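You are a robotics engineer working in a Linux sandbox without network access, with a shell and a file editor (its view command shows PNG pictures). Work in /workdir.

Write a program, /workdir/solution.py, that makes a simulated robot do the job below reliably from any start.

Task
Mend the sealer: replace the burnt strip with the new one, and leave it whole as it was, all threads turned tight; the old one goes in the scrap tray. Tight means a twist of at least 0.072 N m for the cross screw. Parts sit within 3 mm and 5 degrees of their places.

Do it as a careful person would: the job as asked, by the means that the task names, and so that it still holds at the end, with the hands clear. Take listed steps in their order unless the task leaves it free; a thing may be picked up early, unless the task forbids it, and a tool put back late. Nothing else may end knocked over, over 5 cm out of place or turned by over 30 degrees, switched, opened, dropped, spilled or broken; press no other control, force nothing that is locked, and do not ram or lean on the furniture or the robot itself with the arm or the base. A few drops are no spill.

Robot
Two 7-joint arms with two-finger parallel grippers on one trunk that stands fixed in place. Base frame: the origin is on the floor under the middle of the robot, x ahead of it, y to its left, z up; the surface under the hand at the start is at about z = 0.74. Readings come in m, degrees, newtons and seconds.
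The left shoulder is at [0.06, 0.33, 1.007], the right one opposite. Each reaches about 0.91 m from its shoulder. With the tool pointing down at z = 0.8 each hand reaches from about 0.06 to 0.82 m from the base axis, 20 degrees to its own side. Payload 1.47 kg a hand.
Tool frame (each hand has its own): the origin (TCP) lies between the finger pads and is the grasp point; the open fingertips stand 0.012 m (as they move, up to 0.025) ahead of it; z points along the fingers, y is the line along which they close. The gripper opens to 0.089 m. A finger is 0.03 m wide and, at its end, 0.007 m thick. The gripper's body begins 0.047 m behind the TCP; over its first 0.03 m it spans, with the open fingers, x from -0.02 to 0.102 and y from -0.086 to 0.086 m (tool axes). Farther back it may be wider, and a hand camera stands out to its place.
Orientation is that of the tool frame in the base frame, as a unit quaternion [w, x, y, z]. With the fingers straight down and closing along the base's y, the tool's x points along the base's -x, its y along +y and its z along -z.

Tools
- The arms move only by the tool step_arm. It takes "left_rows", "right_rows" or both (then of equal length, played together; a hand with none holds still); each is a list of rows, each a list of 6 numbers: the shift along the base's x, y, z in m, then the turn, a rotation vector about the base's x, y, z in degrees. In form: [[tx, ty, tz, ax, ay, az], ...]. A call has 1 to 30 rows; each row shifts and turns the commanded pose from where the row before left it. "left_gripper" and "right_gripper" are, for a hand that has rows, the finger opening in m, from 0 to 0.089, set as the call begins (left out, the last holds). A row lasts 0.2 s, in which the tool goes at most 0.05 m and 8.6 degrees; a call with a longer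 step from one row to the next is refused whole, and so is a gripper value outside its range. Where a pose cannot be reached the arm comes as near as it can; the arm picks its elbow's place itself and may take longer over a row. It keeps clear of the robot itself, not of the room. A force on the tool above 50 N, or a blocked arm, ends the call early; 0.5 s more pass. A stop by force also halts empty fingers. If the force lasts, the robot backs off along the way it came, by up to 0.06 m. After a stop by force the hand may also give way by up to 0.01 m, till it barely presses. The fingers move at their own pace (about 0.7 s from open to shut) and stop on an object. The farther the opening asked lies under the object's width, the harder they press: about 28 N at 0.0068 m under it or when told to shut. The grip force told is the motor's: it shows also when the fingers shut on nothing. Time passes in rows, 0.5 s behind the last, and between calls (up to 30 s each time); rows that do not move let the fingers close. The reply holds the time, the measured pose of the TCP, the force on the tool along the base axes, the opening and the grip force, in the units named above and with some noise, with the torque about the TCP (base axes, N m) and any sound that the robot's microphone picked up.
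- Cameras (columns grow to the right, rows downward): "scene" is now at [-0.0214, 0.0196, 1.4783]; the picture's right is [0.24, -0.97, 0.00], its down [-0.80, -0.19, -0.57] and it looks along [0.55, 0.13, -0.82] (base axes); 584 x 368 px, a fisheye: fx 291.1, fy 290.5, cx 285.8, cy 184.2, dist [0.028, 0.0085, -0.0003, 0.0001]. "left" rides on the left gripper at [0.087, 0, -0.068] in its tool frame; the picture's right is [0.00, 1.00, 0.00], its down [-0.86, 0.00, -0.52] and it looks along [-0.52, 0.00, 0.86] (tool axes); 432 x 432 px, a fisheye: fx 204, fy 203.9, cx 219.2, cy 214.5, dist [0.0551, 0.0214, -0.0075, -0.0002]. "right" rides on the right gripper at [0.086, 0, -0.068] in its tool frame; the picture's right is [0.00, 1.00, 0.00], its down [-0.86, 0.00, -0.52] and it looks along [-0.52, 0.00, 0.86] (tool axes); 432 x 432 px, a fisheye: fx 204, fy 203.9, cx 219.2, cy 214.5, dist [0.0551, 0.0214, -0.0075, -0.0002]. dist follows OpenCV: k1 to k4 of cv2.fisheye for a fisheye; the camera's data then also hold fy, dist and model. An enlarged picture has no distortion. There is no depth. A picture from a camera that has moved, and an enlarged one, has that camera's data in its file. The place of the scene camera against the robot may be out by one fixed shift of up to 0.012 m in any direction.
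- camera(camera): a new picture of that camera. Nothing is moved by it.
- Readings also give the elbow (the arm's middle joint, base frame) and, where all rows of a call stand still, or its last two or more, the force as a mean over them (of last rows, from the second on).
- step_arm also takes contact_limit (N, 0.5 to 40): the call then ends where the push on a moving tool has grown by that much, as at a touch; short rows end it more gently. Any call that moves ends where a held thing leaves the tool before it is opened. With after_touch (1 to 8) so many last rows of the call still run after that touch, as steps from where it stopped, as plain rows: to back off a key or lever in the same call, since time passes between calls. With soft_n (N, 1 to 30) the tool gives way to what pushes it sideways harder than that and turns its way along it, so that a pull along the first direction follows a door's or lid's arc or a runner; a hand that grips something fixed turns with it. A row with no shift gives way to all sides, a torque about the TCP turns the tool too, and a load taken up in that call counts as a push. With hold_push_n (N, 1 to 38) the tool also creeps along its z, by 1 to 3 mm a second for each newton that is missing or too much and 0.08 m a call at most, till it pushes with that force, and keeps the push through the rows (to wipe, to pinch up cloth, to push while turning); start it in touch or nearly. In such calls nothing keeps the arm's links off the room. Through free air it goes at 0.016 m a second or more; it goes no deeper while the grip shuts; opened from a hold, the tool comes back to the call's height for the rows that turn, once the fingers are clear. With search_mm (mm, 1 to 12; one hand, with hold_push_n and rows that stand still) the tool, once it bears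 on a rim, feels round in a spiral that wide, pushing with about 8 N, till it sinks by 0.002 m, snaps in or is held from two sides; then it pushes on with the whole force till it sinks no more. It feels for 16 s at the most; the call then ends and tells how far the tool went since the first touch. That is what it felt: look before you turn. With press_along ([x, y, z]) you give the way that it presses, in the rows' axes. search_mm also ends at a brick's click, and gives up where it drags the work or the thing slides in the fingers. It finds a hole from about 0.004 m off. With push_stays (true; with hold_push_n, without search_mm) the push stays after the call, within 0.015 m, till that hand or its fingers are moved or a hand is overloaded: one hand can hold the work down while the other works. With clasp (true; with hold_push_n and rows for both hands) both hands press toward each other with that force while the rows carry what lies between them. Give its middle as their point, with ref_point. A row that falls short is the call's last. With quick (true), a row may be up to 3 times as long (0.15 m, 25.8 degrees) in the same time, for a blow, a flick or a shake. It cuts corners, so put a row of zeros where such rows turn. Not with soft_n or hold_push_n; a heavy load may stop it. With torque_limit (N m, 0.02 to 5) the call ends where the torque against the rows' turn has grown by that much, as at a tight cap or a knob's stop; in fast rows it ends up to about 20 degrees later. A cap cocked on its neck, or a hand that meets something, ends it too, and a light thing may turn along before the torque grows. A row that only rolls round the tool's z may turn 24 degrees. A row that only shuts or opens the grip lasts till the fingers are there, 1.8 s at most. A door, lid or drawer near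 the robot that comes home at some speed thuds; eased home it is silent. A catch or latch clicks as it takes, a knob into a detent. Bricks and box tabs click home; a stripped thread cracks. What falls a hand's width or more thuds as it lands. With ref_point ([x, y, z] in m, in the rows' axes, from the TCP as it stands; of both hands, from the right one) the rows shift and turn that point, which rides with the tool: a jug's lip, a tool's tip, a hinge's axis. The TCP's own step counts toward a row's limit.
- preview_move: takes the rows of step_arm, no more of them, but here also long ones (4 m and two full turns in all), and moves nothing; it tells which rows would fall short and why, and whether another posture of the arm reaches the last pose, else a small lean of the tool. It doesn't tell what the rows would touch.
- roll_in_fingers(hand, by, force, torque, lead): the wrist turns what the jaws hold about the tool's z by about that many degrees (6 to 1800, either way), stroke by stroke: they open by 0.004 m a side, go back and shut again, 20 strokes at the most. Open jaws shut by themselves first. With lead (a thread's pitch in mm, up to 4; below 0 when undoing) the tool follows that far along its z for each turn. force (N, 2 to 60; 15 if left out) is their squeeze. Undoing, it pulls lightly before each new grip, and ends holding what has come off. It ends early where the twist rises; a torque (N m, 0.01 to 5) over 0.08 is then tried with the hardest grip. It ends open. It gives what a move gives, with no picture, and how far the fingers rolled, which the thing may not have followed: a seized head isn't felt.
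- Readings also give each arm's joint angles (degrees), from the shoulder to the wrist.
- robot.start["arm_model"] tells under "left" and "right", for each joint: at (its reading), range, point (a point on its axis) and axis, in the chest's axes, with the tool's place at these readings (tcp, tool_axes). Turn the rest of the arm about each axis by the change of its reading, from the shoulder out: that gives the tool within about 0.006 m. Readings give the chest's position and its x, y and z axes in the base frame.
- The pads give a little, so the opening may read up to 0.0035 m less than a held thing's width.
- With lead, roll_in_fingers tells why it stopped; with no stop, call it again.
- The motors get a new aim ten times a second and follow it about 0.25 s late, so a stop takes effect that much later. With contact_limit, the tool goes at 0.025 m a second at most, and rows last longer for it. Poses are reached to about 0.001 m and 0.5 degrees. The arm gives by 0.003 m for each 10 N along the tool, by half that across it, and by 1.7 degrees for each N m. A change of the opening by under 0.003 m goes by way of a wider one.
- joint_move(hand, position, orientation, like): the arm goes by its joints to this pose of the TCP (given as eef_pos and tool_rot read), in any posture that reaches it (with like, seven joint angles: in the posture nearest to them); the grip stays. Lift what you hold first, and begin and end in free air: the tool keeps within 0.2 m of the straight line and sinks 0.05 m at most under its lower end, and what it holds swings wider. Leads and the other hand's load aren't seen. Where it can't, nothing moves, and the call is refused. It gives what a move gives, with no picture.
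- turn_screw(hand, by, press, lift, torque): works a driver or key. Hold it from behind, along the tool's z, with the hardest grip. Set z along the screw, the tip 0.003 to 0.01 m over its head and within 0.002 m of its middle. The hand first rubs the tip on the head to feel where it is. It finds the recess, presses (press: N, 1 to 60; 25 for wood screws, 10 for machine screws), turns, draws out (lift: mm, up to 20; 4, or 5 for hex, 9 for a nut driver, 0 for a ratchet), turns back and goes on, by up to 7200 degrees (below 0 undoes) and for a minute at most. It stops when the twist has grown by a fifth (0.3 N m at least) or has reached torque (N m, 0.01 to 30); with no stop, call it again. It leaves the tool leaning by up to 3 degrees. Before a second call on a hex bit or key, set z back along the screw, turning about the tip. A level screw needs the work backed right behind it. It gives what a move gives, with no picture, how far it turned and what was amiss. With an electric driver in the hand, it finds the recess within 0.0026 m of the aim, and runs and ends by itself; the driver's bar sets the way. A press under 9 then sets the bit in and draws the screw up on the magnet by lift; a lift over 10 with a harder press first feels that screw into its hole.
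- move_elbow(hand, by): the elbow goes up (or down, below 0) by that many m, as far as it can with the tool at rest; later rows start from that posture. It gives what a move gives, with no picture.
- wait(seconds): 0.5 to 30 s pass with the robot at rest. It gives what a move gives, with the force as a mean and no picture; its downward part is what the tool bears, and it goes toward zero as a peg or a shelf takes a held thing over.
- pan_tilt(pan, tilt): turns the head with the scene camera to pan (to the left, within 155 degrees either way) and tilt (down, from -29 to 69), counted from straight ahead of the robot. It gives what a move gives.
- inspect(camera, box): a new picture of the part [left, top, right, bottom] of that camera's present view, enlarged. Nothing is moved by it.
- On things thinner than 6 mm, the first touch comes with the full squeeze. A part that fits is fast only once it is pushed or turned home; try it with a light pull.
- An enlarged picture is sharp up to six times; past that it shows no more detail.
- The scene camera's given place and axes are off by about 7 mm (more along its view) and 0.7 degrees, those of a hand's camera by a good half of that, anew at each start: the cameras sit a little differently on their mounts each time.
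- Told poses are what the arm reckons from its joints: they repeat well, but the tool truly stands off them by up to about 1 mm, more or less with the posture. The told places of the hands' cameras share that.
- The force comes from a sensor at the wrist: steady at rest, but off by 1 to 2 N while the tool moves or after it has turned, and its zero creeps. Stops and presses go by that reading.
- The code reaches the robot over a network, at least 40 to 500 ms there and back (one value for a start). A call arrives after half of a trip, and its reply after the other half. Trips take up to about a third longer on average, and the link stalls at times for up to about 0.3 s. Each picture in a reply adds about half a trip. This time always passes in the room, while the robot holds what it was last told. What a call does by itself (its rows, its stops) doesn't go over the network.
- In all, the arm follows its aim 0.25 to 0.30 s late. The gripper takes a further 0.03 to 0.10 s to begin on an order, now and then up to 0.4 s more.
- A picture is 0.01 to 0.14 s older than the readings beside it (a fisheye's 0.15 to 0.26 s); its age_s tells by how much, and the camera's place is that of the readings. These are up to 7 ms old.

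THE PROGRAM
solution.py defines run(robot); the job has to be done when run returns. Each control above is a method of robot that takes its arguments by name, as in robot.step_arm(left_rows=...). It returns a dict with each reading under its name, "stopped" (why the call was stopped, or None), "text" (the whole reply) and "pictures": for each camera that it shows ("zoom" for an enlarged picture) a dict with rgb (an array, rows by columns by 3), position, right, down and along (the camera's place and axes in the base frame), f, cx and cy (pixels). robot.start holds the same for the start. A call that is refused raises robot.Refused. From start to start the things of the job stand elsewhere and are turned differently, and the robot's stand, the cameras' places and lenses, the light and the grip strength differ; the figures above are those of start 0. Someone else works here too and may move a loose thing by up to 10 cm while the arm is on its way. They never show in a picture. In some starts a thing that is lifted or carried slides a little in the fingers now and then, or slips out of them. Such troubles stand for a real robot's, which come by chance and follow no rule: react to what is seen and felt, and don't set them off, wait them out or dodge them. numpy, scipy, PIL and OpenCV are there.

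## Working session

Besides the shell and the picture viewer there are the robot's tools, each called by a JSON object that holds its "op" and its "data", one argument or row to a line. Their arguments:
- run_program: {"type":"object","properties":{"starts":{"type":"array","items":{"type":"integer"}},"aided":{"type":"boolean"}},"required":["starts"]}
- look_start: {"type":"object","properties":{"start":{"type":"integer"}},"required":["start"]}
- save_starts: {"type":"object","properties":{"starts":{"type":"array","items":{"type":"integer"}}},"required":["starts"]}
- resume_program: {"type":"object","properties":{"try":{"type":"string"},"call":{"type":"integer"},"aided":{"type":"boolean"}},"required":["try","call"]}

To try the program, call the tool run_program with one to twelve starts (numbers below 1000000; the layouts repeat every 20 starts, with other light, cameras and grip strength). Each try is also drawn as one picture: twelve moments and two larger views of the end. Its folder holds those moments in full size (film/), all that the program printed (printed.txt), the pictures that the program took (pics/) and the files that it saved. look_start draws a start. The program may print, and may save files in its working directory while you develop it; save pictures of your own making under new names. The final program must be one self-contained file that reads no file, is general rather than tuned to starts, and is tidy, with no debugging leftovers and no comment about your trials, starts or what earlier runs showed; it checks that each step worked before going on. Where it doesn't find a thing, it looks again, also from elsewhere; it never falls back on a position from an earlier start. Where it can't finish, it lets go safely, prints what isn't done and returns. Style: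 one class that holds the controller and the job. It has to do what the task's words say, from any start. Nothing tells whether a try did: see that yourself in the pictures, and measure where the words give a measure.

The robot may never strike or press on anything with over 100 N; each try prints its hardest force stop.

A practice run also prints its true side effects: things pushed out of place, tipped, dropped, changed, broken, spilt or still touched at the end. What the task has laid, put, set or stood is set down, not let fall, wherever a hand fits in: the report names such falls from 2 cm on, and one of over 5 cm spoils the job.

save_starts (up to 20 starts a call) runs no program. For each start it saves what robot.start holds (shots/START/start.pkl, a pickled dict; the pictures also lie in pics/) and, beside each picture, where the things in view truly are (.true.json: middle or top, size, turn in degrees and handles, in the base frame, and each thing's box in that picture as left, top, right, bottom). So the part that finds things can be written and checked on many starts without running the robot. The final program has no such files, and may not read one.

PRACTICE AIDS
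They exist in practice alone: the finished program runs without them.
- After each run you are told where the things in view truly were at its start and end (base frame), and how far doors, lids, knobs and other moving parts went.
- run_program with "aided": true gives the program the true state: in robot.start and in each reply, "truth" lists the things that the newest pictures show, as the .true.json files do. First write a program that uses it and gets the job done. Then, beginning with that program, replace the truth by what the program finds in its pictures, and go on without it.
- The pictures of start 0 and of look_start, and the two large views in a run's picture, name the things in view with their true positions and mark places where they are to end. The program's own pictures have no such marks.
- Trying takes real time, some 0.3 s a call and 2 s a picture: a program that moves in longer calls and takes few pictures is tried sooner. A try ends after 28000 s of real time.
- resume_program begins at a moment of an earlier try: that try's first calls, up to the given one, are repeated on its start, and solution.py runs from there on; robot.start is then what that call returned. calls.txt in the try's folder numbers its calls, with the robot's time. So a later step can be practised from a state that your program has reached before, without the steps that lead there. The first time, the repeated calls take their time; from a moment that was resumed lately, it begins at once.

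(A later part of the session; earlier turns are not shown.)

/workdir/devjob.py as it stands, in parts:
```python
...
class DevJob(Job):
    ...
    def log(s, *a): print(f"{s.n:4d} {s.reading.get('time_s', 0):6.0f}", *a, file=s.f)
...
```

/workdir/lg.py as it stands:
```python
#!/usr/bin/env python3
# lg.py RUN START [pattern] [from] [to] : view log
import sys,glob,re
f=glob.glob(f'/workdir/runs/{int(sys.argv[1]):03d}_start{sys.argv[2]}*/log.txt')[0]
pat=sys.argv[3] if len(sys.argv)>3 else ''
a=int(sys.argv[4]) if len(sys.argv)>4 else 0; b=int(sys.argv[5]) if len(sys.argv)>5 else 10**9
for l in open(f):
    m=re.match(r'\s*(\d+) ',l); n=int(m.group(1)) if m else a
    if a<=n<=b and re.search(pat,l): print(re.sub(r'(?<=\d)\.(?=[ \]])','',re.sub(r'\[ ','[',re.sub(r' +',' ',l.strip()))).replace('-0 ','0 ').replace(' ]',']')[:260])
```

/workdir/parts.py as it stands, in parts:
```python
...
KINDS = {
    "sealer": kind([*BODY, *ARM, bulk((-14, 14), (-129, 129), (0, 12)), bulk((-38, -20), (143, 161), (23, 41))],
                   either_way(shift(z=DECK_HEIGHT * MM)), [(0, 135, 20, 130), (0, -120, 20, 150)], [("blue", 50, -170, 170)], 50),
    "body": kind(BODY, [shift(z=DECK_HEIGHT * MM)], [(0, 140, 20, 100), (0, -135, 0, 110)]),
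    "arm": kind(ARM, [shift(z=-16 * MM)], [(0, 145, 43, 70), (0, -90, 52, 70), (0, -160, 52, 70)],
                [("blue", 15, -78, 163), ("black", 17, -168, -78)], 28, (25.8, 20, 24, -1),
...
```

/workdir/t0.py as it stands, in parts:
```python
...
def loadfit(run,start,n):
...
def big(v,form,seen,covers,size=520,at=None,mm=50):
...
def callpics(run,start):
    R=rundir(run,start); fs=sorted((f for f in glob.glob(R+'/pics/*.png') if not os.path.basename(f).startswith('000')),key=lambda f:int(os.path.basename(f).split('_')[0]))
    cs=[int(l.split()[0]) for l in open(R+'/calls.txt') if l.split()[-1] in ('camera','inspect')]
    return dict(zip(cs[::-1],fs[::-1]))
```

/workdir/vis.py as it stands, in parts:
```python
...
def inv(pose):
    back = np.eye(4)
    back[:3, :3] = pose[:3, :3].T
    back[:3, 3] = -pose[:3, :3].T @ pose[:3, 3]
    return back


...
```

```bash
cd /workdir && cat cp.py; cat t0.py; sed -n '/^def sightings/,/^def [a-z_]*(/p' vis.py; grep -n "^def \|^[A-Z_, ]* = " vis.py
```

```text
#!/usr/bin/env python3
# cp.py RUN START call... : montage of the pictures taken at (or just before) these calls
import sys
from t0 import *
run,start=int(sys.argv[1]),sys.argv[2]
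ims=[]
for a in sys.argv[3:]:
    if ':' in a: start,a=a.split(':')
    P=callpics(run,start); n=max(k for k in P if k<=int(a)); im=cv2.resize(cv2.imread(P[n]),(450,450),interpolation=cv2.INTER_CUBIC); cv2.putText(im,f'{start}:{n}',(3,16),0,.6,(0,0,255),2); ims.append(im)
c=min(4,len(ims)); ims+=[ims[0]*0]*(-len(ims)%c)
cv2.imwrite('/tmp/o.png',np.vstack([np.hstack(ims[k:k+c]) for k in range(0,len(ims),c)]))
import sys,time,pickle
from types import SimpleNamespace
from functools import partial
exec(open('/workdir/vis.py').read()+open('/workdir/parts.py').read())
src=open('/workdir/devjob.py').read(); exec(src[src.index('def overlay'):src.index('class DevJob')])
np.set_printoptions(precision=2,suppress=True,linewidth=200)
import glob
import json,os
_IDX={}
def rundir(run,start): return glob.glob(f'/workdir/runs/{run:03d}_start{start}')[0] if glob.glob(f'/workdir/runs/{run:03d}_start{start}') else glob.glob(f'/workdir/runs/{run:03d}_start{start}*')[0]
def _key(l): return tuple(np.round(np.r_[l['position'],l['along'],l['f'],l['cx'],l.get('age_s',0)],4))
def loadpic(png):
    p=json.load(open(png[:-4]+'.json')); p['rgb']=cv2.imread(png)[:,:,::-1].copy(); return p
def loadfit(run,start,n):
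    R=rundir(run,start)
    if R not in _IDX:
        fs=sorted(glob.glob(R+'/pics/*.json')); _IDX[R]=(fs,np.array([_key(json.load(open(f))) for f in fs]))
    d=pickle.load(open(f'{R}/fits/{n}.pkl','rb')); fs,K=_IDX[R]
    for v in d['views']:
        f=fs[np.abs((K-_key(v['lens']))*(1e3,1e3,1e3,1e3,1e3,1e3,.1,.1,100)).sum(1).argmin()]; v['file']=f[:-5]+'.png'
        v['image']=make_view(loadpic(v['file']))['image']
    d['covers']=[[(f,inv(v['pose'])@p,.0003) for f,p in v['hands']]+[(KINDS[k].form,inv(v['pose'])@p,-.0003) for k,p in d['things'].items() if k in KINDS] for v in d['views']]
    return d
def fitlist(run,start,name):
    import re
    return [(int(m.group(1)),m.group(2)=='H',float(m.group(3))) for l in open(rundir(run,start)+'/log.txt') for m in [re.search(r'fit(\d+) '+name+r' (H?) *([\d.]+)',l)] if m]
def refit(d,doubt=None,span='same',pose=None):
    pose=d['pose'] if pose is None else pose
    by,m=best_nudge([(v,KINDS[d['name']].form,inv(v['pose'])@pose,c) for v,c in zip(d['views'],d['covers'])],d['doubt'] if doubt is None else doubt,d['span'] if isinstance(span,str) else span)
    return pose@by,m
def show(items,out='/tmp/o.png',cols=4):
    a=[overlay(v,KINDS[d['name']].form,inv(v['pose'])@p,c) for d,p in items for v,c in zip(d['views'],d['covers'])]
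    a=[i for i,n in a if n>2]; c=min(cols,len(a)); a+=[a[0]*0]*(-len(a)%c)
    cv2.imwrite(out,np.vstack([np.hstack(a[k:k+c]) for k in range(0,len(a),c)]))
def big(v,form,seen,covers,size=520,at=None,mm=50):
    W=v['image'].shape[0]; o=np.zeros(2); w=W
    if at is not None:
        p=apply(seen,np.multiply(at,MM)); c=project(v,p); w=v['lens']['f']*mm*MM/np.linalg.norm(p); o=c-w/2
    k=size/w
    im=cv2.warpAffine(np.ascontiguousarray(v['image'][:,:,::-1]).astype(np.uint8),np.array([[k,0,-o[0]*k],[0,k,-o[1]*k]]),(size,size),flags=cv2.INTER_CUBIC)
    pts,px,n,sc,sl=expected_edges(v,form,seen,covers)
    if len(pts):
        off,cl=find_edges(v,px,n,np.maximum(np.maximum(0.4,3*sl)*sc,1.9))
        for u,f,c,s in zip(px,off,cl,sc*sl):
            cv2.circle(im,tuple(int(round(x*4)) for x in (u-o)*k),5,(0,255,0) if c>.3 and abs(f)<2*np.hypot(.4,s) else (255,0,255),-1,cv2.LINE_AA,2)
    return im
def closeups(items,at,mm,cols=3,size=500):
    ims=[]
    for d in items:
        form=KINDS[d['name']].form; pose=refit(d,span=None,pose=d['result'])[0]
        def merit(vc):
            p=apply(inv(vc[0]['pose'])@pose,np.multiply(at,MM)); return vc[0]['lens']['f']/np.linalg.norm(p)*inside(vc[0],project(vc[0],p))*(p[2]>0)
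        v,c=max(zip(d['views'],d['covers']),key=merit); ims.append(big(v,form,inv(v['pose'])@pose,c,size,at,mm))
    c=min(cols,len(ims)); ims+=[ims[0]*0]*(-len(ims)%c)
    cv2.imwrite('/tmp/o.png',np.vstack([np.hstack(ims[k:k+c]) for k in range(0,len(ims),c)]))

def callpics(run,start):
    R=rundir(run,start); fs=sorted((f for f in glob.glob(R+'/pics/*.png') if not os.path.basename(f).startswith('000')),key=lambda f:int(os.path.basename(f).split('_')[0]))
    cs=[int(l.split()[0]) for l in open(R+'/calls.txt') if l.split()[-1] in ('camera','inspect')]
    return dict(zip(cs[::-1],fs[::-1]))
def sightings(view, paint, level, area, cell, covers):
    """The likeliest places (score, x, y, angle) of a painted thing within an area of the level's xy plane."""
    ticks = [np.arange(low + 3, high - 3, cell) * MM for low, high in area]
    grid = np.stack(np.meshgrid(*ticks, [0.0]), -1)[:, :, 0]
    near = apply(inv(view["pose"]) @ level, grid)
    pixels = project(view, near)
    free = inside(view, pixels) & (near[..., 2] > 0.02)
    if free.sum() < 100:
        return []
    crop = tuple(slice(index.min(), index.max() + 1) for index in np.nonzero(free))
    grid, near, free = grid[crop], near[crop], free[crop]
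    image = sample(view["image"], pixels[crop])
    light = image[free].sum(1)
    white = image[free][light >= np.percentile(light, 75)].mean(0)
    for other, pose, margin in covers:
        back = inv(pose)
        free[free] = ~hidden(apply(back, near[free]), back[:3, 3], other["solids"], margin)
    tints, edges = tint(image, white), grain(image) * free[..., None]
    likeness = {colour: (free * np.exp(-(((tints - COLOURS[colour]) / 0.2) ** 2).sum(-1))).astype(np.float32)
                for colour, *_ in paint if colour in COLOURS}
    length = max(max(-low, high) for _, _, low, high in paint)
    best, angles = np.full(free.shape, -1.0), np.zeros(free.shape)
    for angle in np.linspace(-180, 180, int(np.clip(3 * length / cell, 12, 150)), endpoint=False):
        filters, edge_filters = stencil(paint, angle, cell)
        score = sum(cv2.filter2D(edges[..., k], -1, edge_filters[k], borderType=cv2.BORDER_CONSTANT) for k in (0, 1))
        for colour, weights in filters.items():
            score += 2 / len(filters) * cv2.filter2D(likeness[colour], -1, weights, borderType=cv2.BORDER_CONSTANT)
        angles[score > best], best = angle, np.maximum(best, score)
    found = []
    for _ in range(4):
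        peak = np.unravel_index(best.argmax(), best.shape)
        found.append((best[peak], *grid[peak][:2], angles[peak]))
        best[np.linalg.norm(grid - grid[peak], axis=-1) < max(0.012, 0.4 * length * MM)] = -1
    return found
5:MM = 0.001
10:def shift(x=0.0, y=0.0, z=0.0):
16:def turn(x=0.0, y=0.0, z=0.0):
23:def inv(pose):
30:def nudge(pose, by):
35:def raised(pose, by):
39:def apply(pose, points):
43:def rotvec(pose):
47:def apart(pose, other):
53:def unit(v):
57:def dot(a, b):
61:def heading(pose):
72:EYE = np.eye(3)
73:SLACK = 0.12
76:def edge(start, end, first, second, rounding=0.0, flank=0, slope=0.0):
87:def rim(middle, axis, radius, first, second):
96:def block(x, y, z, rounding=0.0, without=""):
111:def lathe(axis, middle, profile, rims=(), flanks=None):
127:def hole(middle, axis, radius, side):
131:def line(start, end, face=(0, 0, 1)):
135:def bulk(x, y, z):
140:def roughly(slack, piece):
146:def shape(*pieces):
152:def hidden(points, eye, solids, margin):
171:def filling(form, share=1.0):
178:def touches(points, form, margin):
185:def contour(rows, eye):
199:def outline(form, eye):
208:SURE, FOUND, PASSABLE = 0.72, 0.6, 0.5
211:def project(view, points):
222:def sample(image, pixels):
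228:def inside(view, pixels, margin=3):
237:def make_view(picture):
245:def expected_edges(view, form, seen, covers):
264:def find_edges(view, pixels, normals, reach):
282:def adjust(terms, doubt, reaches=(2.5, 1.5, 1.0, 0.6, 0.4), start=0):
319:def grain(image):
327:def scan(terms, span):
359:def best_nudge(terms, doubt, span, enough=SURE, lead=0.0):
380:def tint(image, white):
386:def stencil(paint, angle, cell):
406:def sightings(view, paint, level, area, cell, covers):
```

```bash
cd /workdir && sed -n 584,596p runs/036_start162/calls.txt; ls runs/036_start162/pics | wc -l; ls runs/036_start162/pics | head -5; ./cp.py 36 162 586 589 590 591 592
```

```text
584 1243.1 s step_arm
585 1244.2 s wait
586 1245.0 s step_arm
587 1245.8 s step_arm
588 1246.8 s step_arm
589 1247.6 s step_arm
590 1249.1 s step_arm
591 1250.5 s step_arm
592 1251.6 s wait
593 1251.7 s inspect
594 1252.0 s inspect
595 1252.4 s inspect
596 1252.6 s inspect
1608
000_left.json
000_left.png
000_right.json
000_right.png
000_scene.json
```

```bash
cd /workdir && ./cp.py 36 162 593 594 595 596 597 598 599 604
```

```text
(no output)
```

View /tmp/o.png

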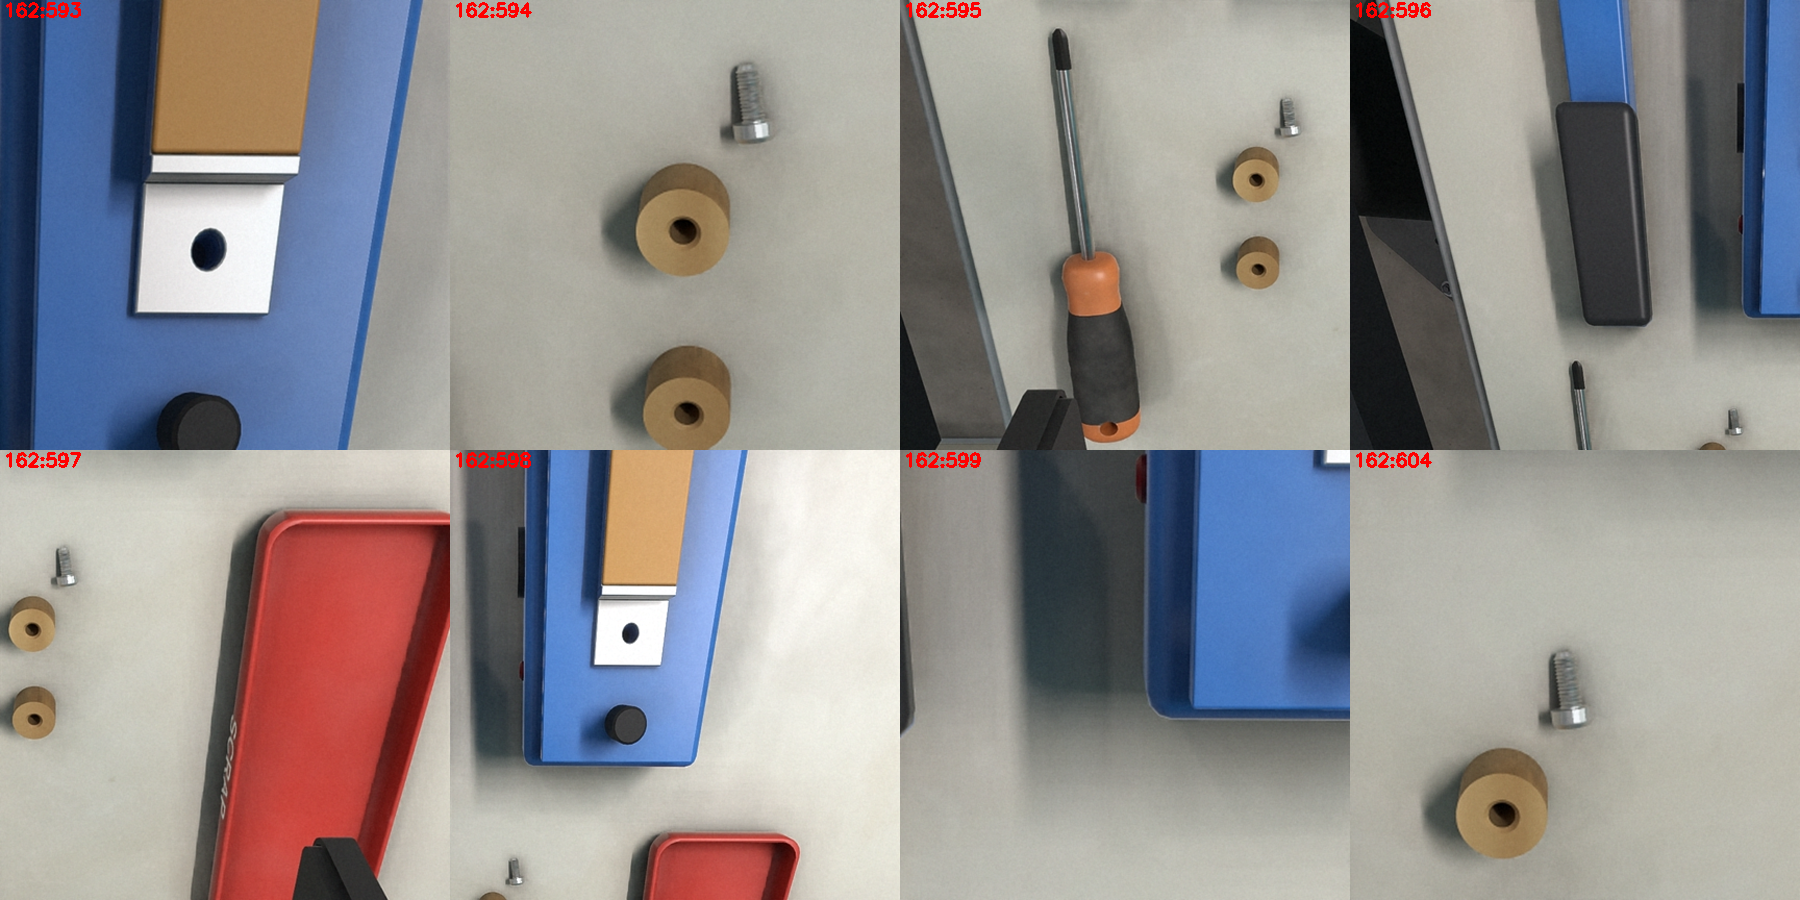

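```bash
cd /workdir && cat > /tmp/a.py <<'EOF'
from t0 import *
ims=[]
for n in (114,115):
    d=loadfit(36,162,n)
    for v,c in zip(d['views'],d['covers']):
        ims.append(big(v,KINDS[d['name']].form,inv(v['pose'])@d['result'],c,600,(0,0,-4),30))
cv2.imwrite('/tmp/o.png',np.hstack(ims))
EOF
PYTHONPATH=. python3 /tmp/a.py; sed -n 205,440p vis.py | head -200
```

```text
# ---------------------------------------------------------------- pictures

SURE, FOUND, PASSABLE = 0.72, 0.6, 0.5


def project(view, points):
    """Pixels of points that are given in the camera's axes."""
    lens, depth = view["lens"], points[..., 2:]
    if lens.get("model") != "fisheye":
        return points[..., :2] / np.maximum(depth, 1e-3) * lens["f"] + (lens["cx"], lens["cy"])
    off = np.linalg.norm(points[..., :2], axis=-1, keepdims=True)
    angle = np.arctan2(off, depth)
    bent = angle * np.polyval([*lens["dist"][::-1], 1], angle ** 2)
    return points[..., :2] * bent / np.maximum(off, 1e-9) * (lens["f"], lens["fy"]) + (lens["cx"], lens["cy"])


def sample(image, pixels):
    grid = pixels.reshape(-1, pixels.shape[-2], 2).astype(np.float32)
    values = cv2.remap(image, grid, None, cv2.INTER_LINEAR, borderMode=cv2.BORDER_REPLICATE)
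    return values.reshape(*pixels.shape[:-1], -1)


def inside(view, pixels, margin=3):
    rows, columns = view["image"].shape[:2]
    result = (pixels > margin).all(-1) & (pixels < (columns - 1 - margin, rows - 1 - margin)).all(-1)
    if view["lens"].get("model") == "fisheye":
        middle = view["lens"]["cx"], view["lens"]["cy"]
        result &= np.linalg.norm(pixels - middle, axis=-1) < 1.1 * view["lens"]["f"]
    return result


def make_view(picture):
    told = np.eye(4)
    told[:3, :3] = Rotation.from_matrix(np.array([picture[k] for k in ("right", "down", "along")]).T).as_matrix()
    told[:3, 3] = picture["position"]
    image = cv2.GaussianBlur(np.asarray(picture["rgb"], np.float32), (0, 0), 0.8)
    return {"told": told, "image": image, "lens": {k: v for k, v in picture.items() if k != "rgb"}}


def expected_edges(view, form, seen, covers):
    """Where a shape's edges should show: points, pixels, normals, pixels per mm and slack.

    'seen' is the shape's pose in the camera's axes; 'covers' lists (shape, such a pose, margin).
    """
    points, along, slack = outline(form, inv(seen)[:3, 3])
    near = apply(seen, points)
    pixels = project(view, near)
    keep = inside(view, pixels) & (near[:, 2] > 0.01)
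    for other, pose, margin in covers:
        back = inv(pose)
        keep &= ~hidden(apply(back, near), back[:3, 3], other["solids"], margin)
    points, near, pixels = points[keep], near[keep], pixels[keep]
    along = along[keep] @ seen[:3, :3].T
    normals = unit(project(view, near + 1e-4 * along) - pixels)[:, ::-1] * (1, -1)
    moved = project(view, near + 1e-4 * unit(np.cross(along, near))) - pixels
    return points, pixels, normals, np.abs((moved * normals).sum(1)) * 10, slack[keep]


def find_edges(view, pixels, normals, reach):
    """For each pixel: how far along its normal the likeliest edge within reach lies, and how clear it is."""
    steps = np.arange(-np.ceil(reach.max()) - 2, np.ceil(reach.max()) + 2.1, 0.5)
    tangents = normals[:, ::-1] * (1, -1)
    profile = sum(sample(view["image"], (pixels + k * tangents)[:, None] + steps[:, None] * normals[:, None])
                  for k in (-1.5, 0, 1.5)) / 3
    slope = np.linalg.norm(profile[:, 4:] - profile[:, :-4], axis=2) / 2
    slope *= 150 / (profile[:, 2:-2].mean(2) + 50)
    left, middle, right, steps = slope[:, :-2], slope[:, 1:-1], slope[:, 2:], steps[3:-3]
    peak = (middle >= left) & (middle > right) & (np.abs(steps) <= reach[:, None])
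    merit = peak * np.sqrt(middle) * np.exp(-(steps / reach[:, None]) ** 2)
    best = np.arange(len(pixels)), merit.argmax(1)
    bend = np.minimum(left[best] - 2 * middle[best] + right[best], -1e-6)
    offsets = steps[best[1]] + np.clip(0.25 * (left[best] - right[best]) / bend, -0.25, 0.25)
    strength = middle[best] * peak[best]
    return offsets, strength ** 2 / (strength ** 2 + 4.0 ** 2)


def adjust(terms, doubt, reaches=(2.5, 1.5, 1.0, 0.6, 0.4), start=0):
    """Finds the numbers for which shapes best match the edges in pictures.

    A term is (view, shape, place, covers); place(numbers) is the shape's pose in the camera's axes.
    'doubt' tells how far each number may lie from zero. Returns the numbers and a mark from 0 to 1:
    the share of edge points found where they should be, for the doubtful number that is borne out worst.
    """
    doubt = np.array(doubt, float)
    free, numbers = np.flatnonzero(doubt > 0), np.zeros(len(doubt)) + start
    for reach in reaches:
        slopes, gaps, clear, widths = [], [], [], []
        for view, form, place, covers in terms:
            points, pixels, normals, scale, slack = expected_edges(view, form, place(numbers), covers)
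            if len(points) < 3:
                continue
            width = np.maximum(np.maximum(reach, 3 * slack) * scale, 1.5 + reach)
            offsets, clearness = find_edges(view, pixels, normals, width)
            moved = [project(view, apply(place(numbers + 0.01 * np.eye(len(doubt))[k]), points)) for k in free]
            noise = np.hypot(0.4, slack * scale)
            slopes.append(((np.array(moved) - pixels) * normals).sum(2).T / 0.01 / noise[:, None])
            gaps.append(offsets / noise)
            widths.append(width / noise)
            clear.append(clearness)
        if sum(map(len, gaps)) < 15:
            return numbers, 0.0
        slopes, gaps, clear, widths = map(np.concatenate, (slopes, gaps, clear, widths))
        step = np.zeros(len(free))
        for _ in range(6):
            weights = 0.2 * clear / (1 + ((gaps - slopes @ step) / (0.4 * widths)) ** 2) ** 2
            normal = slopes.T @ (slopes * weights[:, None]) + np.diag(doubt[free] ** -2.0)
            step = np.linalg.solve(normal, slopes.T @ (weights * gaps) - numbers[free] / doubt[free] ** 2)
        numbers[free] += step
    found = (clear > 0.3) & (np.abs(gaps - slopes @ step) < 2.0)
    bearing = (slopes * doubt[free])[:, (free < 6) & (doubt[free] >= 1)] ** 2
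    return numbers, float(((found @ bearing + 2 * found.mean()) / (bearing.sum(0) + 2)).min())


def grain(image):
    """Per pixel, the doubled direction of the edge there, as a vector of length 0 to 1."""
    level = 150 / (image.mean(2, keepdims=True) + 50) / 8
    gx, gy = (cv2.Sobel(image, cv2.CV_32F, dx, 1 - dx) * level for dx in (1, 0))
    total = (gx * gx + gy * gy).sum(2) + 6.0 ** 2
    return np.dstack([(gx * gx - gy * gy).sum(2) / total, 2 * (gx * gy).sum(2) / total])


def scan(terms, span):
    """Tries a grid of nudges up to the span and gives the best few that differ.

    A term is (view, shape, its pose in the camera's axes, covers).
    """
    corners = terms[0][1]["edges"][:, None, :3] / MM
    levers = np.r_[1, 1, 1, np.radians(np.linalg.norm(np.cross(corners, EYE), axis=2).max(0)) / 2]
    step = 0.6
    while np.prod(2 * np.round(span * levers / step) + 1) > 12000:
        step *= 1.1
    ticks = [np.arange(-count, count + 1) * step / lever for count, lever in zip(np.round(span * levers / step), levers)]
    shifts, turns = (np.stack(np.meshgrid(*axes), -1).reshape(-1, 3) for axes in (ticks[:3], ticks[3:]))
    scores = np.zeros((len(turns), len(shifts)))
    for view, form, seen, covers in terms:
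        points, _, normals, scale, _ = expected_edges(view, form, seen, covers)
        if len(points) < 3:
            continue
        field = cv2.GaussianBlur(grain(view["image"]), (0, 0), 0.3 + 0.4 * step * np.median(scale))
        every = slice(None, None, 1 + len(points) // 150)
        points, (nx, ny) = points[every], normals[every].T
        for score, spin in zip(scores, turns):
            pixels = project(view, apply(seen, apply(turn(*spin), points) + shifts[:, None] * MM))
            found = sample(field, pixels)
            score += ((found[..., 0] * (nx * nx - ny * ny) + found[..., 1] * 2 * nx * ny) * inside(view, pixels)).sum(1)
    nudges = np.hstack([np.tile(shifts, (len(turns), 1)), np.repeat(turns, len(shifts), 0)])
    scores, best = scores.ravel(), []
    for _ in range(3):
        best.append(nudges[scores.argmax()])
        scores[np.linalg.norm((nudges - best[-1]) * levers, axis=1) < 2.5 * step] = -np.inf
    return best


def best_nudge(terms, doubt, span, enough=SURE, lead=0.0):
    """The step (a pose, in the shape's axes) after which a shape matches best, and its mark; terms as for scan.

    Far steps are tried until a mark is good enough; one must beat the nearest step's mark by the lead.
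    """
    def refine(step):
        numbers, mark = adjust([(view, form, partial(nudge, seen @ step), covers)
                                for view, form, seen, covers in terms], doubt)
        return nudge(step, numbers), mark

    best = nearest = refine(np.eye(4))
    middle = np.eye(4)
    for share in (1, 0.5) if np.any(span) and terms else ():
        if best[1] >= enough:
            break
        nudges = scan([(view, form, seen @ middle, covers) for view, form, seen, covers in terms], np.multiply(span, share))
        best = max(best, *(refine(nudge(middle, by)) for by in nudges), key=lambda result: result[1])
        middle = best[0]
    return nearest if nearest[1] >= max(best[1] - lead, PASSABLE) else best


def tint(image, white):
    """Redness, yellowness and brightness, measured against the board's colour."""
    r, g, b = np.moveaxis(image / white + 0.03, -1, 0)
    return np.stack([(r - g) / (r + g), (g - b) / (g + b), 0.25 * np.log((r + g + b) / 3)], -1)


def stencil(paint, angle, cell):
    """For patches of paint turned by an angle: a filter for each colour, and one for their edges."""
    border = 2.5 * cell
    half = int(max(np.hypot(x + border, max(-low, high) + border) for _, x, low, high in paint) / cell) + 1
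    rows, columns = np.mgrid[-half:half + 1, -half:half + 1] * cell
    cos, sin = np.cos(np.radians(angle)), np.sin(np.radians(angle))
    across, along = cos * columns + sin * rows, cos * rows - sin * columns
    outside, edges = {}, 0
    for colour, x, low, high in paint:
        sides, ends = np.abs(across) - x, np.maximum(low - along, along - high)
        outside[colour] = np.minimum(outside.get(colour, np.inf), np.maximum(sides, ends))
        edges = edges + np.where(sides > ends, 1, -2) * np.maximum(1 - np.abs(np.maximum(sides, ends)) / cell, 0)
    filters = {}
    for colour in set(outside) & set(COLOURS):
        within, around = outside[colour] <= 0, (outside[colour] > 0.7 * cell) & (outside[colour] < border)
        filters[colour] = (within / within.sum() - 0.7 * around / around.sum()).astype(np.float32)
    edges = edges / np.abs(edges).sum()
    return filters, [(edges * weight).astype(np.float32) for weight in (cos * cos - sin * sin, 2 * cos * sin)]
Traceback (most recent call last):
  File "/tmp/a.py", line 1, in <module>
    from t0 import *
  File "/workdir/t0.py", line 4, in <module>
    exec(open('/workdir/vis.py').read()+open('/workdir/parts.py').read())
    ~~~~^^^^^^^^^^^^^^^^^^^^^^^^^^^^^^^^^^^^^^^^^^^^^^^^^^^^^^^^^^^^^^^^^
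  File "<string>", line 1, in <module>
ModuleNotFoundError: No module named 'cv2'
```

View /tmp/o.png

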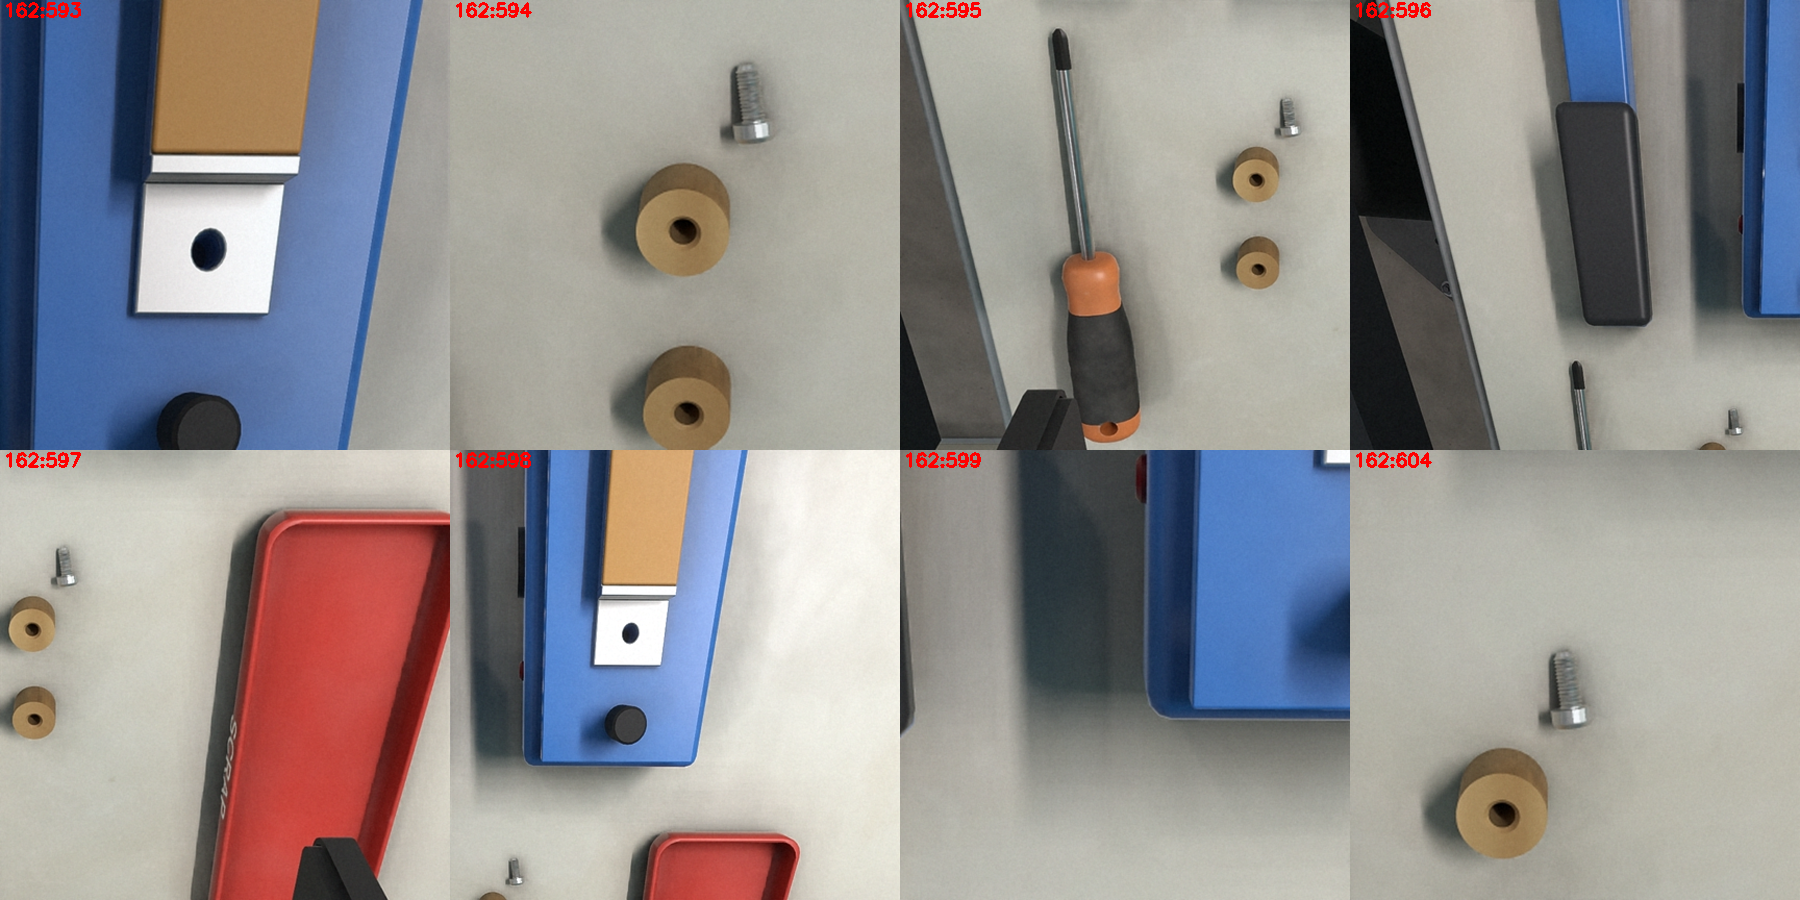

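```bash
cd /workdir && cat > /tmp/a.py <<'EOF'
import sys; sys.path.insert(0,'/workdir')
from t0 import *
ims=[]
for n in (113,114,115):
    d=loadfit(36,162,n)
    for v,c in zip(d['views'],d['covers']):
        ims.append(big(v,KINDS[d['name']].form,inv(v['pose'])@d['result'],c,500,(0,0,-4),36))
cv2.imwrite('/tmp/o.png',np.hstack(ims))
EOF
python3 /tmp/a.py; for s in 161 168 169; do ./lg.py 36 $s 'truth cross screw ' | awk '{$1="";$2="";print}' | sort | uniq -c | sort -rn | head -5; done; ./lg.py 36 161 '' 455 560 | grep -v "fit.*\(driver\|body\)" | cut -c1-220 | tail -50
```

```text
     39   truth cross screw [1 118 4] yaw 86.0 tilt 0 z [-4 12]
     27   truth cross screw [-49 -278 -59] yaw -170.0 tilt 78 z [-66 -51]
      9   truth cross screw [-44 -275 -59] yaw 48.0 tilt 78 z [-66 -51]
      5   truth cross screw [1 -118 4] yaw 166.0 tilt 0 z [-4 12]
      2   truth cross screw [-2 -117 6] yaw 156.0 tilt 44 z [-4 16]
      5   truth cross screw [-1 -119 4] yaw -78.0 tilt 0 z [-4 12]
      2   truth cross screw [-61 -260 -50] yaw -74.0 tilt 0 z [-58 -42]
      1   truth cross screw [-60 -306 -50] yaw -60.0 tilt 0 z [-58 -42]
      1   truth cross screw [-1 117 4] yaw -59.0 tilt 0 z [-4 12]
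      1   truth cross screw [-1 117 3] yaw -77.0 tilt 0 z [-5 11]
      6   truth cross screw [0 -119 4] yaw 17.0 tilt 0 z [-4 12]
      5   truth cross screw [-59 -260 -50] yaw 21.0 tilt 0 z [-58 -42]
      2   truth cross screw [-60 -260 -50] yaw 21.0 tilt 0 z [-58 -42]
      1   truth cross screw [1 118 1] yaw -69.0 tilt 0 z [-7 9]
      1   truth cross screw [1 117 -1] yaw -90.0 tilt 0 z [-9 7]
489 1174 fit89 right screw 0.94 moved [0.21 0.11 0 0 0 0.01] at [0.79 -118.3 8 0 0 0.04]
490 1175 step_ r 1 [400.9 -42.9 855] [-0.5 0 -90.1] F [0.2, 0.1, 0.2] w 14.3 stops so far: 1, the hardest at 50 N
491 1178 step_ r 7 [401.1 -43.4 846] [0.3 0 -90.2] F [0.0, -0.1, 0.0] w 14.3 stops so far: 1, the hardest at 50 N
493 1179 fit90 right screw 0.94 moved [0.05 -0.12 0 0 0 0.05] at [0.84 -118.43 8 0 0 0.09]
494 1180 step_ r 1 [401.2 -43.3 846.2] [0.3 0 -90.2] F [-0.1, 0.0, -0.1] w 14.3 stops so far: 1, the hardest at 50 N
495 1181 step_ r 1 [401 -43.2 846.1] [0.4 0 -89.6] F [-0.5, 0.2, -0.1] w 8.8 stops so far: 1, the hardest at 50 N
496 1183 step_ r 7 [402.6 -42.4 850.3] [0.8 0.1 -89.5] F [-0.8, -0.2, 6.1] w 8.8 stops so far: 1, the hardest at 50 N | stopped in row 3 (right hand): TOUCH;
497 1184 step_ r 1 [402.6 -42.3 850.8] [0.8 0.1 -89.5] F [-0.8, 0.2, 1.0] w 15.0 stops so far: 1, the hardest at 50 N
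498 1187 step_ r 8 [401.8 -43.7 876.2] [0 0 -89.6] F [0.2, -0.3, 0.0] w 15.0 stops so far: 1, the hardest at 50 N
499 1188 step_ r 1 [401 -43.3 900.4] [0 0 -89.6] F [0.2, 0.1, 0.2] w 15.0 stops so far: 1, the hardest at 50 N
501 1189 fit91 right screw 0.70 moved [-6.81 0.34 0 0 0 0.04] at [-5.97 -118.1 8 0 0 0.13]
501 1189 RELEASED right screw [-6.81 0.34 0 0 0 0.04]
501 1189 truth cross screw [-2 -117 6] yaw 156.0 tilt 44 z [-4 16]
501 1189 TROUBLE the right screw does not come free
502 1192 step_ r 8 [262.8 -227.1 854.9] [-2.5 -3.3 -89.4] F [0.0, -0.1, -0.1] w 15.0 stops so far: 1, the hardest at 50 N
503 1193 step_ r 1 [263 -226.7 855] [-2.7 -3.3 -89.4] F [0.2, -0.1, 0.1] w 42.8 stops so far: 1, the hardest at 50 N
508 1199 step_ r 12 [263.1 -230.6 809.7] [-2.7 -3.3 -89.4] F [-0.1, -0.1, -0.2] w 42.8 stops so far: 1, the hardest at 50 N
513 1202 step_ r 1 [262.9 -229.6 810.1] [-2.7 -3.3 -89.4] F [0.1, -0.1, 0.0] w 42.8 stops so far: 1, the hardest at 50 N
514 1207 step_ r 21 [263.1 -232 780.2] [-3.1 -2.9 -89.5] F [0.1, 0.0, -0.1] w 42.8 [28, -24, -1, 176, -8, 30, -57] stops so far: 1, the hardest at 50 N
519 1210 step_ r 1 [263.1 -231.9 780.2] [-3.1 -2.9 -89.5] F [0.2, 0.0, -0.1] w 42.8 stops so far: 1, the hardest at 50 N
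520 1212 step_ r 1 [263 -232 780.1] [-3.1 -2.9 -89.5] F [-0.3, -0.2, -0.1] w 27.2 stops so far: 1, the hardest at 50 N
521 1214 step_ r 5 [263 -232.3 798.1] [-3.1 -2.9 -89.5] F [0.1, 0.2, -1.2] w 27.2 stops so far: 1, the hardest at 50 N
522 1215 step_ r 3 [262.2 -232.5 828.1] [-3.1 -2.9 -89.5] F [0.2, 0.3, -0.8] w 27.2 stops so far: 1, the hardest at 50 N
523 1221 step_ r 26 [416 -250.9 950.2] [0.1 0.4 90.2] F [0.3, 0.3, -1.2] w 27.2 [-12, -20, 22, 138, 9, 61, 95] stops so far: 1, the hardest at 50 N
528 1226 step_ r 7 [486.4 -57.6 924.5] [35.4 -35 85.1] F [0.1, 0.5, -1.0] w 27.2 stops so far: 1, the hardest at 50 N
529 1227 step_ l 1 [329.9 500 1049.3] [-0.3 -0.1 90.2] F [-0.1, -0.1, 0.3] w 66.3 stops so far: 1, the hardest at 50 N
530 1231 step_ l 16 [486.4 67.9 1027.1] [-0.2 -69 -165.9] F [0.1, 0.5, 1.3] w 66.3 [40, -6, -24, 123, 50, 58, -10] stops so far: 1, the hardest at 50 N
531 1237 step_ l 25 [487 -2 957.2] [0 -69.1 -166] F [0.1, 0.1, 0.1] w 66.3 [44, 5, -19, 123, 62, 48, -16] stops so far: 1, the hardest at 50 N
532 1240 step_ l 11 [487.3 -15.9 942.9] [-0.2 -69 -165.9] F [-0.1, 0.4, 0.7] w 66.3 stops so far: 1, the hardest at 50 N
533 1241 step_ l 1 [487 -16.3 943.3] [-0.2 -69.1 -166.1] F [0.0, 1.9, 1.4] w 29.2 stops so far: 1, the hardest at 50 N
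534 1242 step_ r 1 [486.2 -57.8 924.7] [35.2 -35.1 85] F [0.1, 0.2, 0.0] w 57.1 stops so far: 1, the hardest at 50 N
535 1245 step_ r 7 [485.7 -128.5 995.5] [35.1 -35.2 85] F [0.2, 0.2, 0.1] w 57.1 stops so far: 1, the hardest at 50 N
536 1247 step_ r 7 [416.1 -250.8 950.5] [-0.3 -0.1 89.9] F [0.3, 0.4, -0.4] w 57.1 stops so far: 1, the hardest at 50 N
537 1253 step_ r 26 [330.2 -499.6 1049.3] [0 0.1 -90] F [0.0, 0.3, -0.1] w 57.1 [13, -39, -32, 131, -20, 84, -102] stops so far: 1, the hardest at 50 N
538 1257 step_ l 15 [480.9 89.9 954.8] [0.5 0 89.8] F [-0.2, -0.6, -1.6] w 29.2 [50, 4, -21, 114, 2, 62, -62] stops so far: 1, the hardest at 50 N
539 1260 step_ l 23 [480.5 89.8 909.1] [0.5 0.1 90] F [-0.1, 0.1, 0.3] w 29.2 [49, 7, -20, 119, 3, 55, -62] stops so far: 1, the hardest at 50 N | stopped in row 14 (left hand): TOUCH;
540 1262 step_ l 4 [480.7 90.1 958.9] [0.4 0.1 90] F [0.2, -0.1, -1.0] w 29.2 stops so far: 1, the hardest at 50 N
544 1263 DRIVER True tip [0.2 0.2 157.2] lean [-0.2 0] w 29.2
544 1263 truth cross screwdriver [76 11 90] yaw 158.0 tilt 86 z [-13 193]
545 1265 step_ l 1 [480.5 90.3 969.3] [0.4 0.1 90] F [0.2, -0.1, -1.1] w 29.2 stops so far: 1, the hardest at 50 N
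546 1267 step_ l 6 [395.4 -37.3 1012.7] [-0.3 -0.1 90.2] F [0.4, -0.3, -0.9] w 29.2 stops so far: 1, the hardest at 50 N
551 1268 fit98 right screw 0.32 moved [-0.63 -0.07 -2.22 0 0 0] at [-0.63 -118.07 5.78 0 0 0]
551 1268 TROUBLE the right screw is not to be seen in its hole
552 1273 step_ l 6 [481.1 89.9 973.3] [-0.1 -0.3 90.2] F [-0.2, -0.4, -1.0] w 29.2 stops so far: 1, the hardest at 50 N
553 1274 step_ l 4 [480.2 89.8 953.9] [-0.1 -0.3 90.2] F [0.2, 0.0, -0.6] w 29.2 stops so far: 1, the hardest at 50 N
554 1278 step_ l 23 [480.5 89.3 909.1] [-0.1 -0.3 90.2] F [-0.4, 0.4, 0.6] w 29.2 [46, 7, -16, 119, 2, 54, -62] stops so far: 1, the hardest at 50 N | stopped in row 14 (left hand): TOUCH;
555 1279 step_ l 4 [479.6 90.3 958.2] [0 -0.3 90.2] F [-0.2, 0.0, -1.1] w 29.2 stops so far: 1, the hardest at 50 N
559 1280 DRIVER True tip [0.2 0.2 157.2] lean [-0.2 -0.1] w 29.2
559 1280 truth cross screwdriver [77 10 90] yaw 155.0 tilt 87 z [-13 193]
560 1288 step_ r 26 [416.6 -250.4 950.1] [-0.1 0.4 89.8] F [0.3, 0.2, -0.1] w 57.1 [-13, -20, 24, 138, 9, 61, 95] stops so far: 1, the hardest at 50 N
```

View /tmp/o.png

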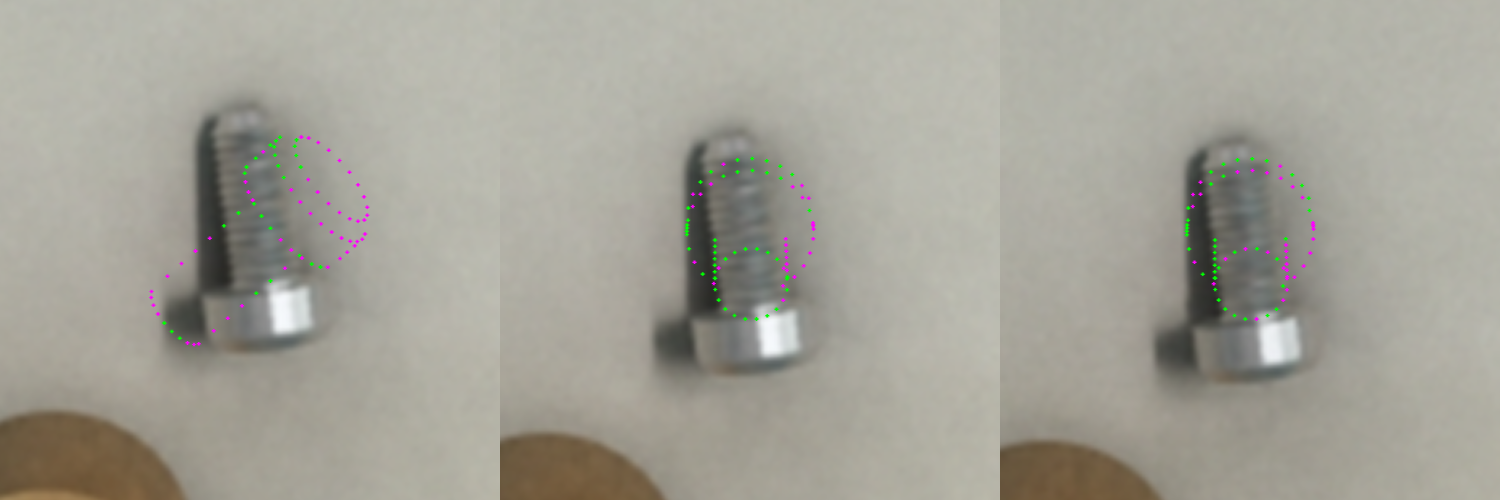

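```bash
cd /workdir && python3 - <<'EOF'
import cv2,numpy as np
from t0 import *
ims=[]
for s,n in ((168,885),(169,913)):
    L=open(f'runs/036_start{s}/calls.txt').read().split('\n')
    import re
    t=[l for l in open(f'runs/036_start{s}/log.txt') if 'SLIP left screw' in l][0].split()[1]
    P=callpics(36,s); ks=[int(l.split()[0]) for l in L if l and float(l.split()[1])>float(t) and int(l.split()[0]) in P][:5]
    print(s,ks)
    for k in ks[1:]: ims.append(cv2.resize(cv2.imread(P[k]),(450,450)))
cv2.imwrite('/tmp/o.png',np.vstack([np.hstack(ims[:4]),np.hstack(ims[4:])]))
EOF
./lg.py 36 161 'stopped|50 N' | head -3 | cut -c1-300;  ./lg.py 36 161 '' 372 392 | cut -c1-200
```

```text
168 [884, 885, 886, 887, 888]
169 [910, 911, 912, 913, 914]
69 112 step_ l 13 [362.2 356 780] [-0.1 -0.3 0.6] F [-0.2, 0.7, 0.8] w 18.0 stopped in row 11 (left hand): TOUCH;
108 164 step_ l 13 [295.7 50.9 786.1] [0.8 -0.5 90.1] F [0.0, -0.1, -3.0] w 25.8 stopped in row 10 (left hand): TOUCH;
227 364 step_ l 23 [481.2 91.3 909.6] [0.3 -0.1 90.3] F [0.1, -0.2, -0.4] w 28.9 [49, 7, -20, 119, 3, 55, -62] stopped in row 14 (left hand): TOUCH;
/workdir/runs/036_start161
372 908 step_ l 8 [480.4 88.4 954.9] [0 0.1 90.2] F [0.2, -0.7, 0.5] w 29.2
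373 911 step_ l 23 [480.3 88.5 909] [0.1 0.1 90.2] F [-0.1, 0.1, 0.1] w 29.2 [20, 7, 10, 119, -1, 54, -59] stopped in row 14 (left hand): TOUCH;
374 913 step_ l 4 [479.3 88.5 959.5] [0 0.1 90.2] F [0.0, 0.0, -0.7] w 29.2
378 914 fit72 driver H 0.82 moved [0.44 0.16 -0.06 0.17 0 -0.16] at [78.36 7.67 140.18 -67.34 -69.94 68.18]
378 914 DRIVER True tip [-4 0.5 157.1] lean [-2 0.2] w 29.2
378 914 truth cross screwdriver [75 10 90] yaw 137.0 tilt 86 z [-13 194]
379 917 step_ l 1 [479.8 89 968.3] [0.1 0.1 90.2] F [0.1, 0.1, -0.9] w 29.2
380 919 step_ l 5 [400.4 194.9 1008.6] [0.1 0.3 90.2] F [0.0, 0.1, -1.0] w 29.2
384 920 fit73 body 0.84 moved [-0.09 -0.27 0 0 0 0.02] at [400.54 80.2 814 0 0 0.13]
384 920 fit74 left screw 0.88 moved [-0.14 -0.08 1.47 0 0 0] at [-0.14 117.92 5.46 0 0 0]
384 920 HEIGHT left screw 2.5 threaded False
384 920 truth cross screw [1 118 2] yaw -180.0 tilt 0 z [-6 10]
384 920 truth cross screw [1 -118 4] yaw 166.0 tilt 0 z [-4 12]
385 923 step_ l 3 [400.8 194.6 1000.5] [0.1 0.3 90.2] F [0.0, 0.1, -0.8] w 29.2
386 925 step_ l 8 [399.6 194.3 986.1] [-0.3 -0.3 90.2] F [0.0, -0.3, -0.9] w 29.2
387 984 turn_ l 0 [400.3 198.6 985.3] [0 3.1 -14.2] F [-0.2, 0.4, -1.9] w 29.2 [-26, -25, 41, 132, 17, 72, 171] turned: -1058.0
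387 984 turn {'stopped': None, 'time_s': 984.3, 'turned': -1058.0}
388 987 step_ l 8 [401 198.6 1014.8] [0 3 -14.2] F [-0.1, 0.3, -0.9] w 29.2
389 994 step_ l 30 [464.3 108.7 981.6] [0.1 -1.6 138.8] F [0.5, -0.2, 0.2] w 29.2 [-1, -2, 30, 117, 0, 66, -12]
390 996 step_ l 7 [478.9 86.7 973.7] [0.1 -0.1 90.2] F [-0.7, -0.7, 0.2] w 29.2
391 998 step_ l 4 [478.7 86.4 953.4] [0.3 -0.3 90.2] F [0.0, -0.1, -0.7] w 29.2
392 1001 step_ l 23 [478.9 86.5 908.9] [0.3 -0.3 90.2] F [-0.4, 0.0, 0.4] w 29.2 [1, 8, 30, 119, -5, 55, -56] stopped in row 14 (left hand): TOUCH;Traceback (most recent call last):
  File "/workdir/./lg.py", line 9, in <module>
    if a<=n<=b and re.search(pat,l): print(re.sub(r'(?<=\d)\.(?=[ \]])','',re.sub(r'\[ ','[',re.sub(r' +',' ',l.strip()))).replace('-0 ','0 ').replace(' ]',']')[:260])
                                     ~~~~~^^^^^^^^^^^^^^^^^^^^^^^^^^^^^^^^^^^^^^^^^^^^^^^^^^^^^^^^^^^^^^^^^^^^^^^^^^^^^^^^^^^^^^^^^^^^^^^^^^^^^^^^^^^^^^^^^^^^^^^^^^^^^
BrokenPipeError: [Errno 32] Broken pipe
```

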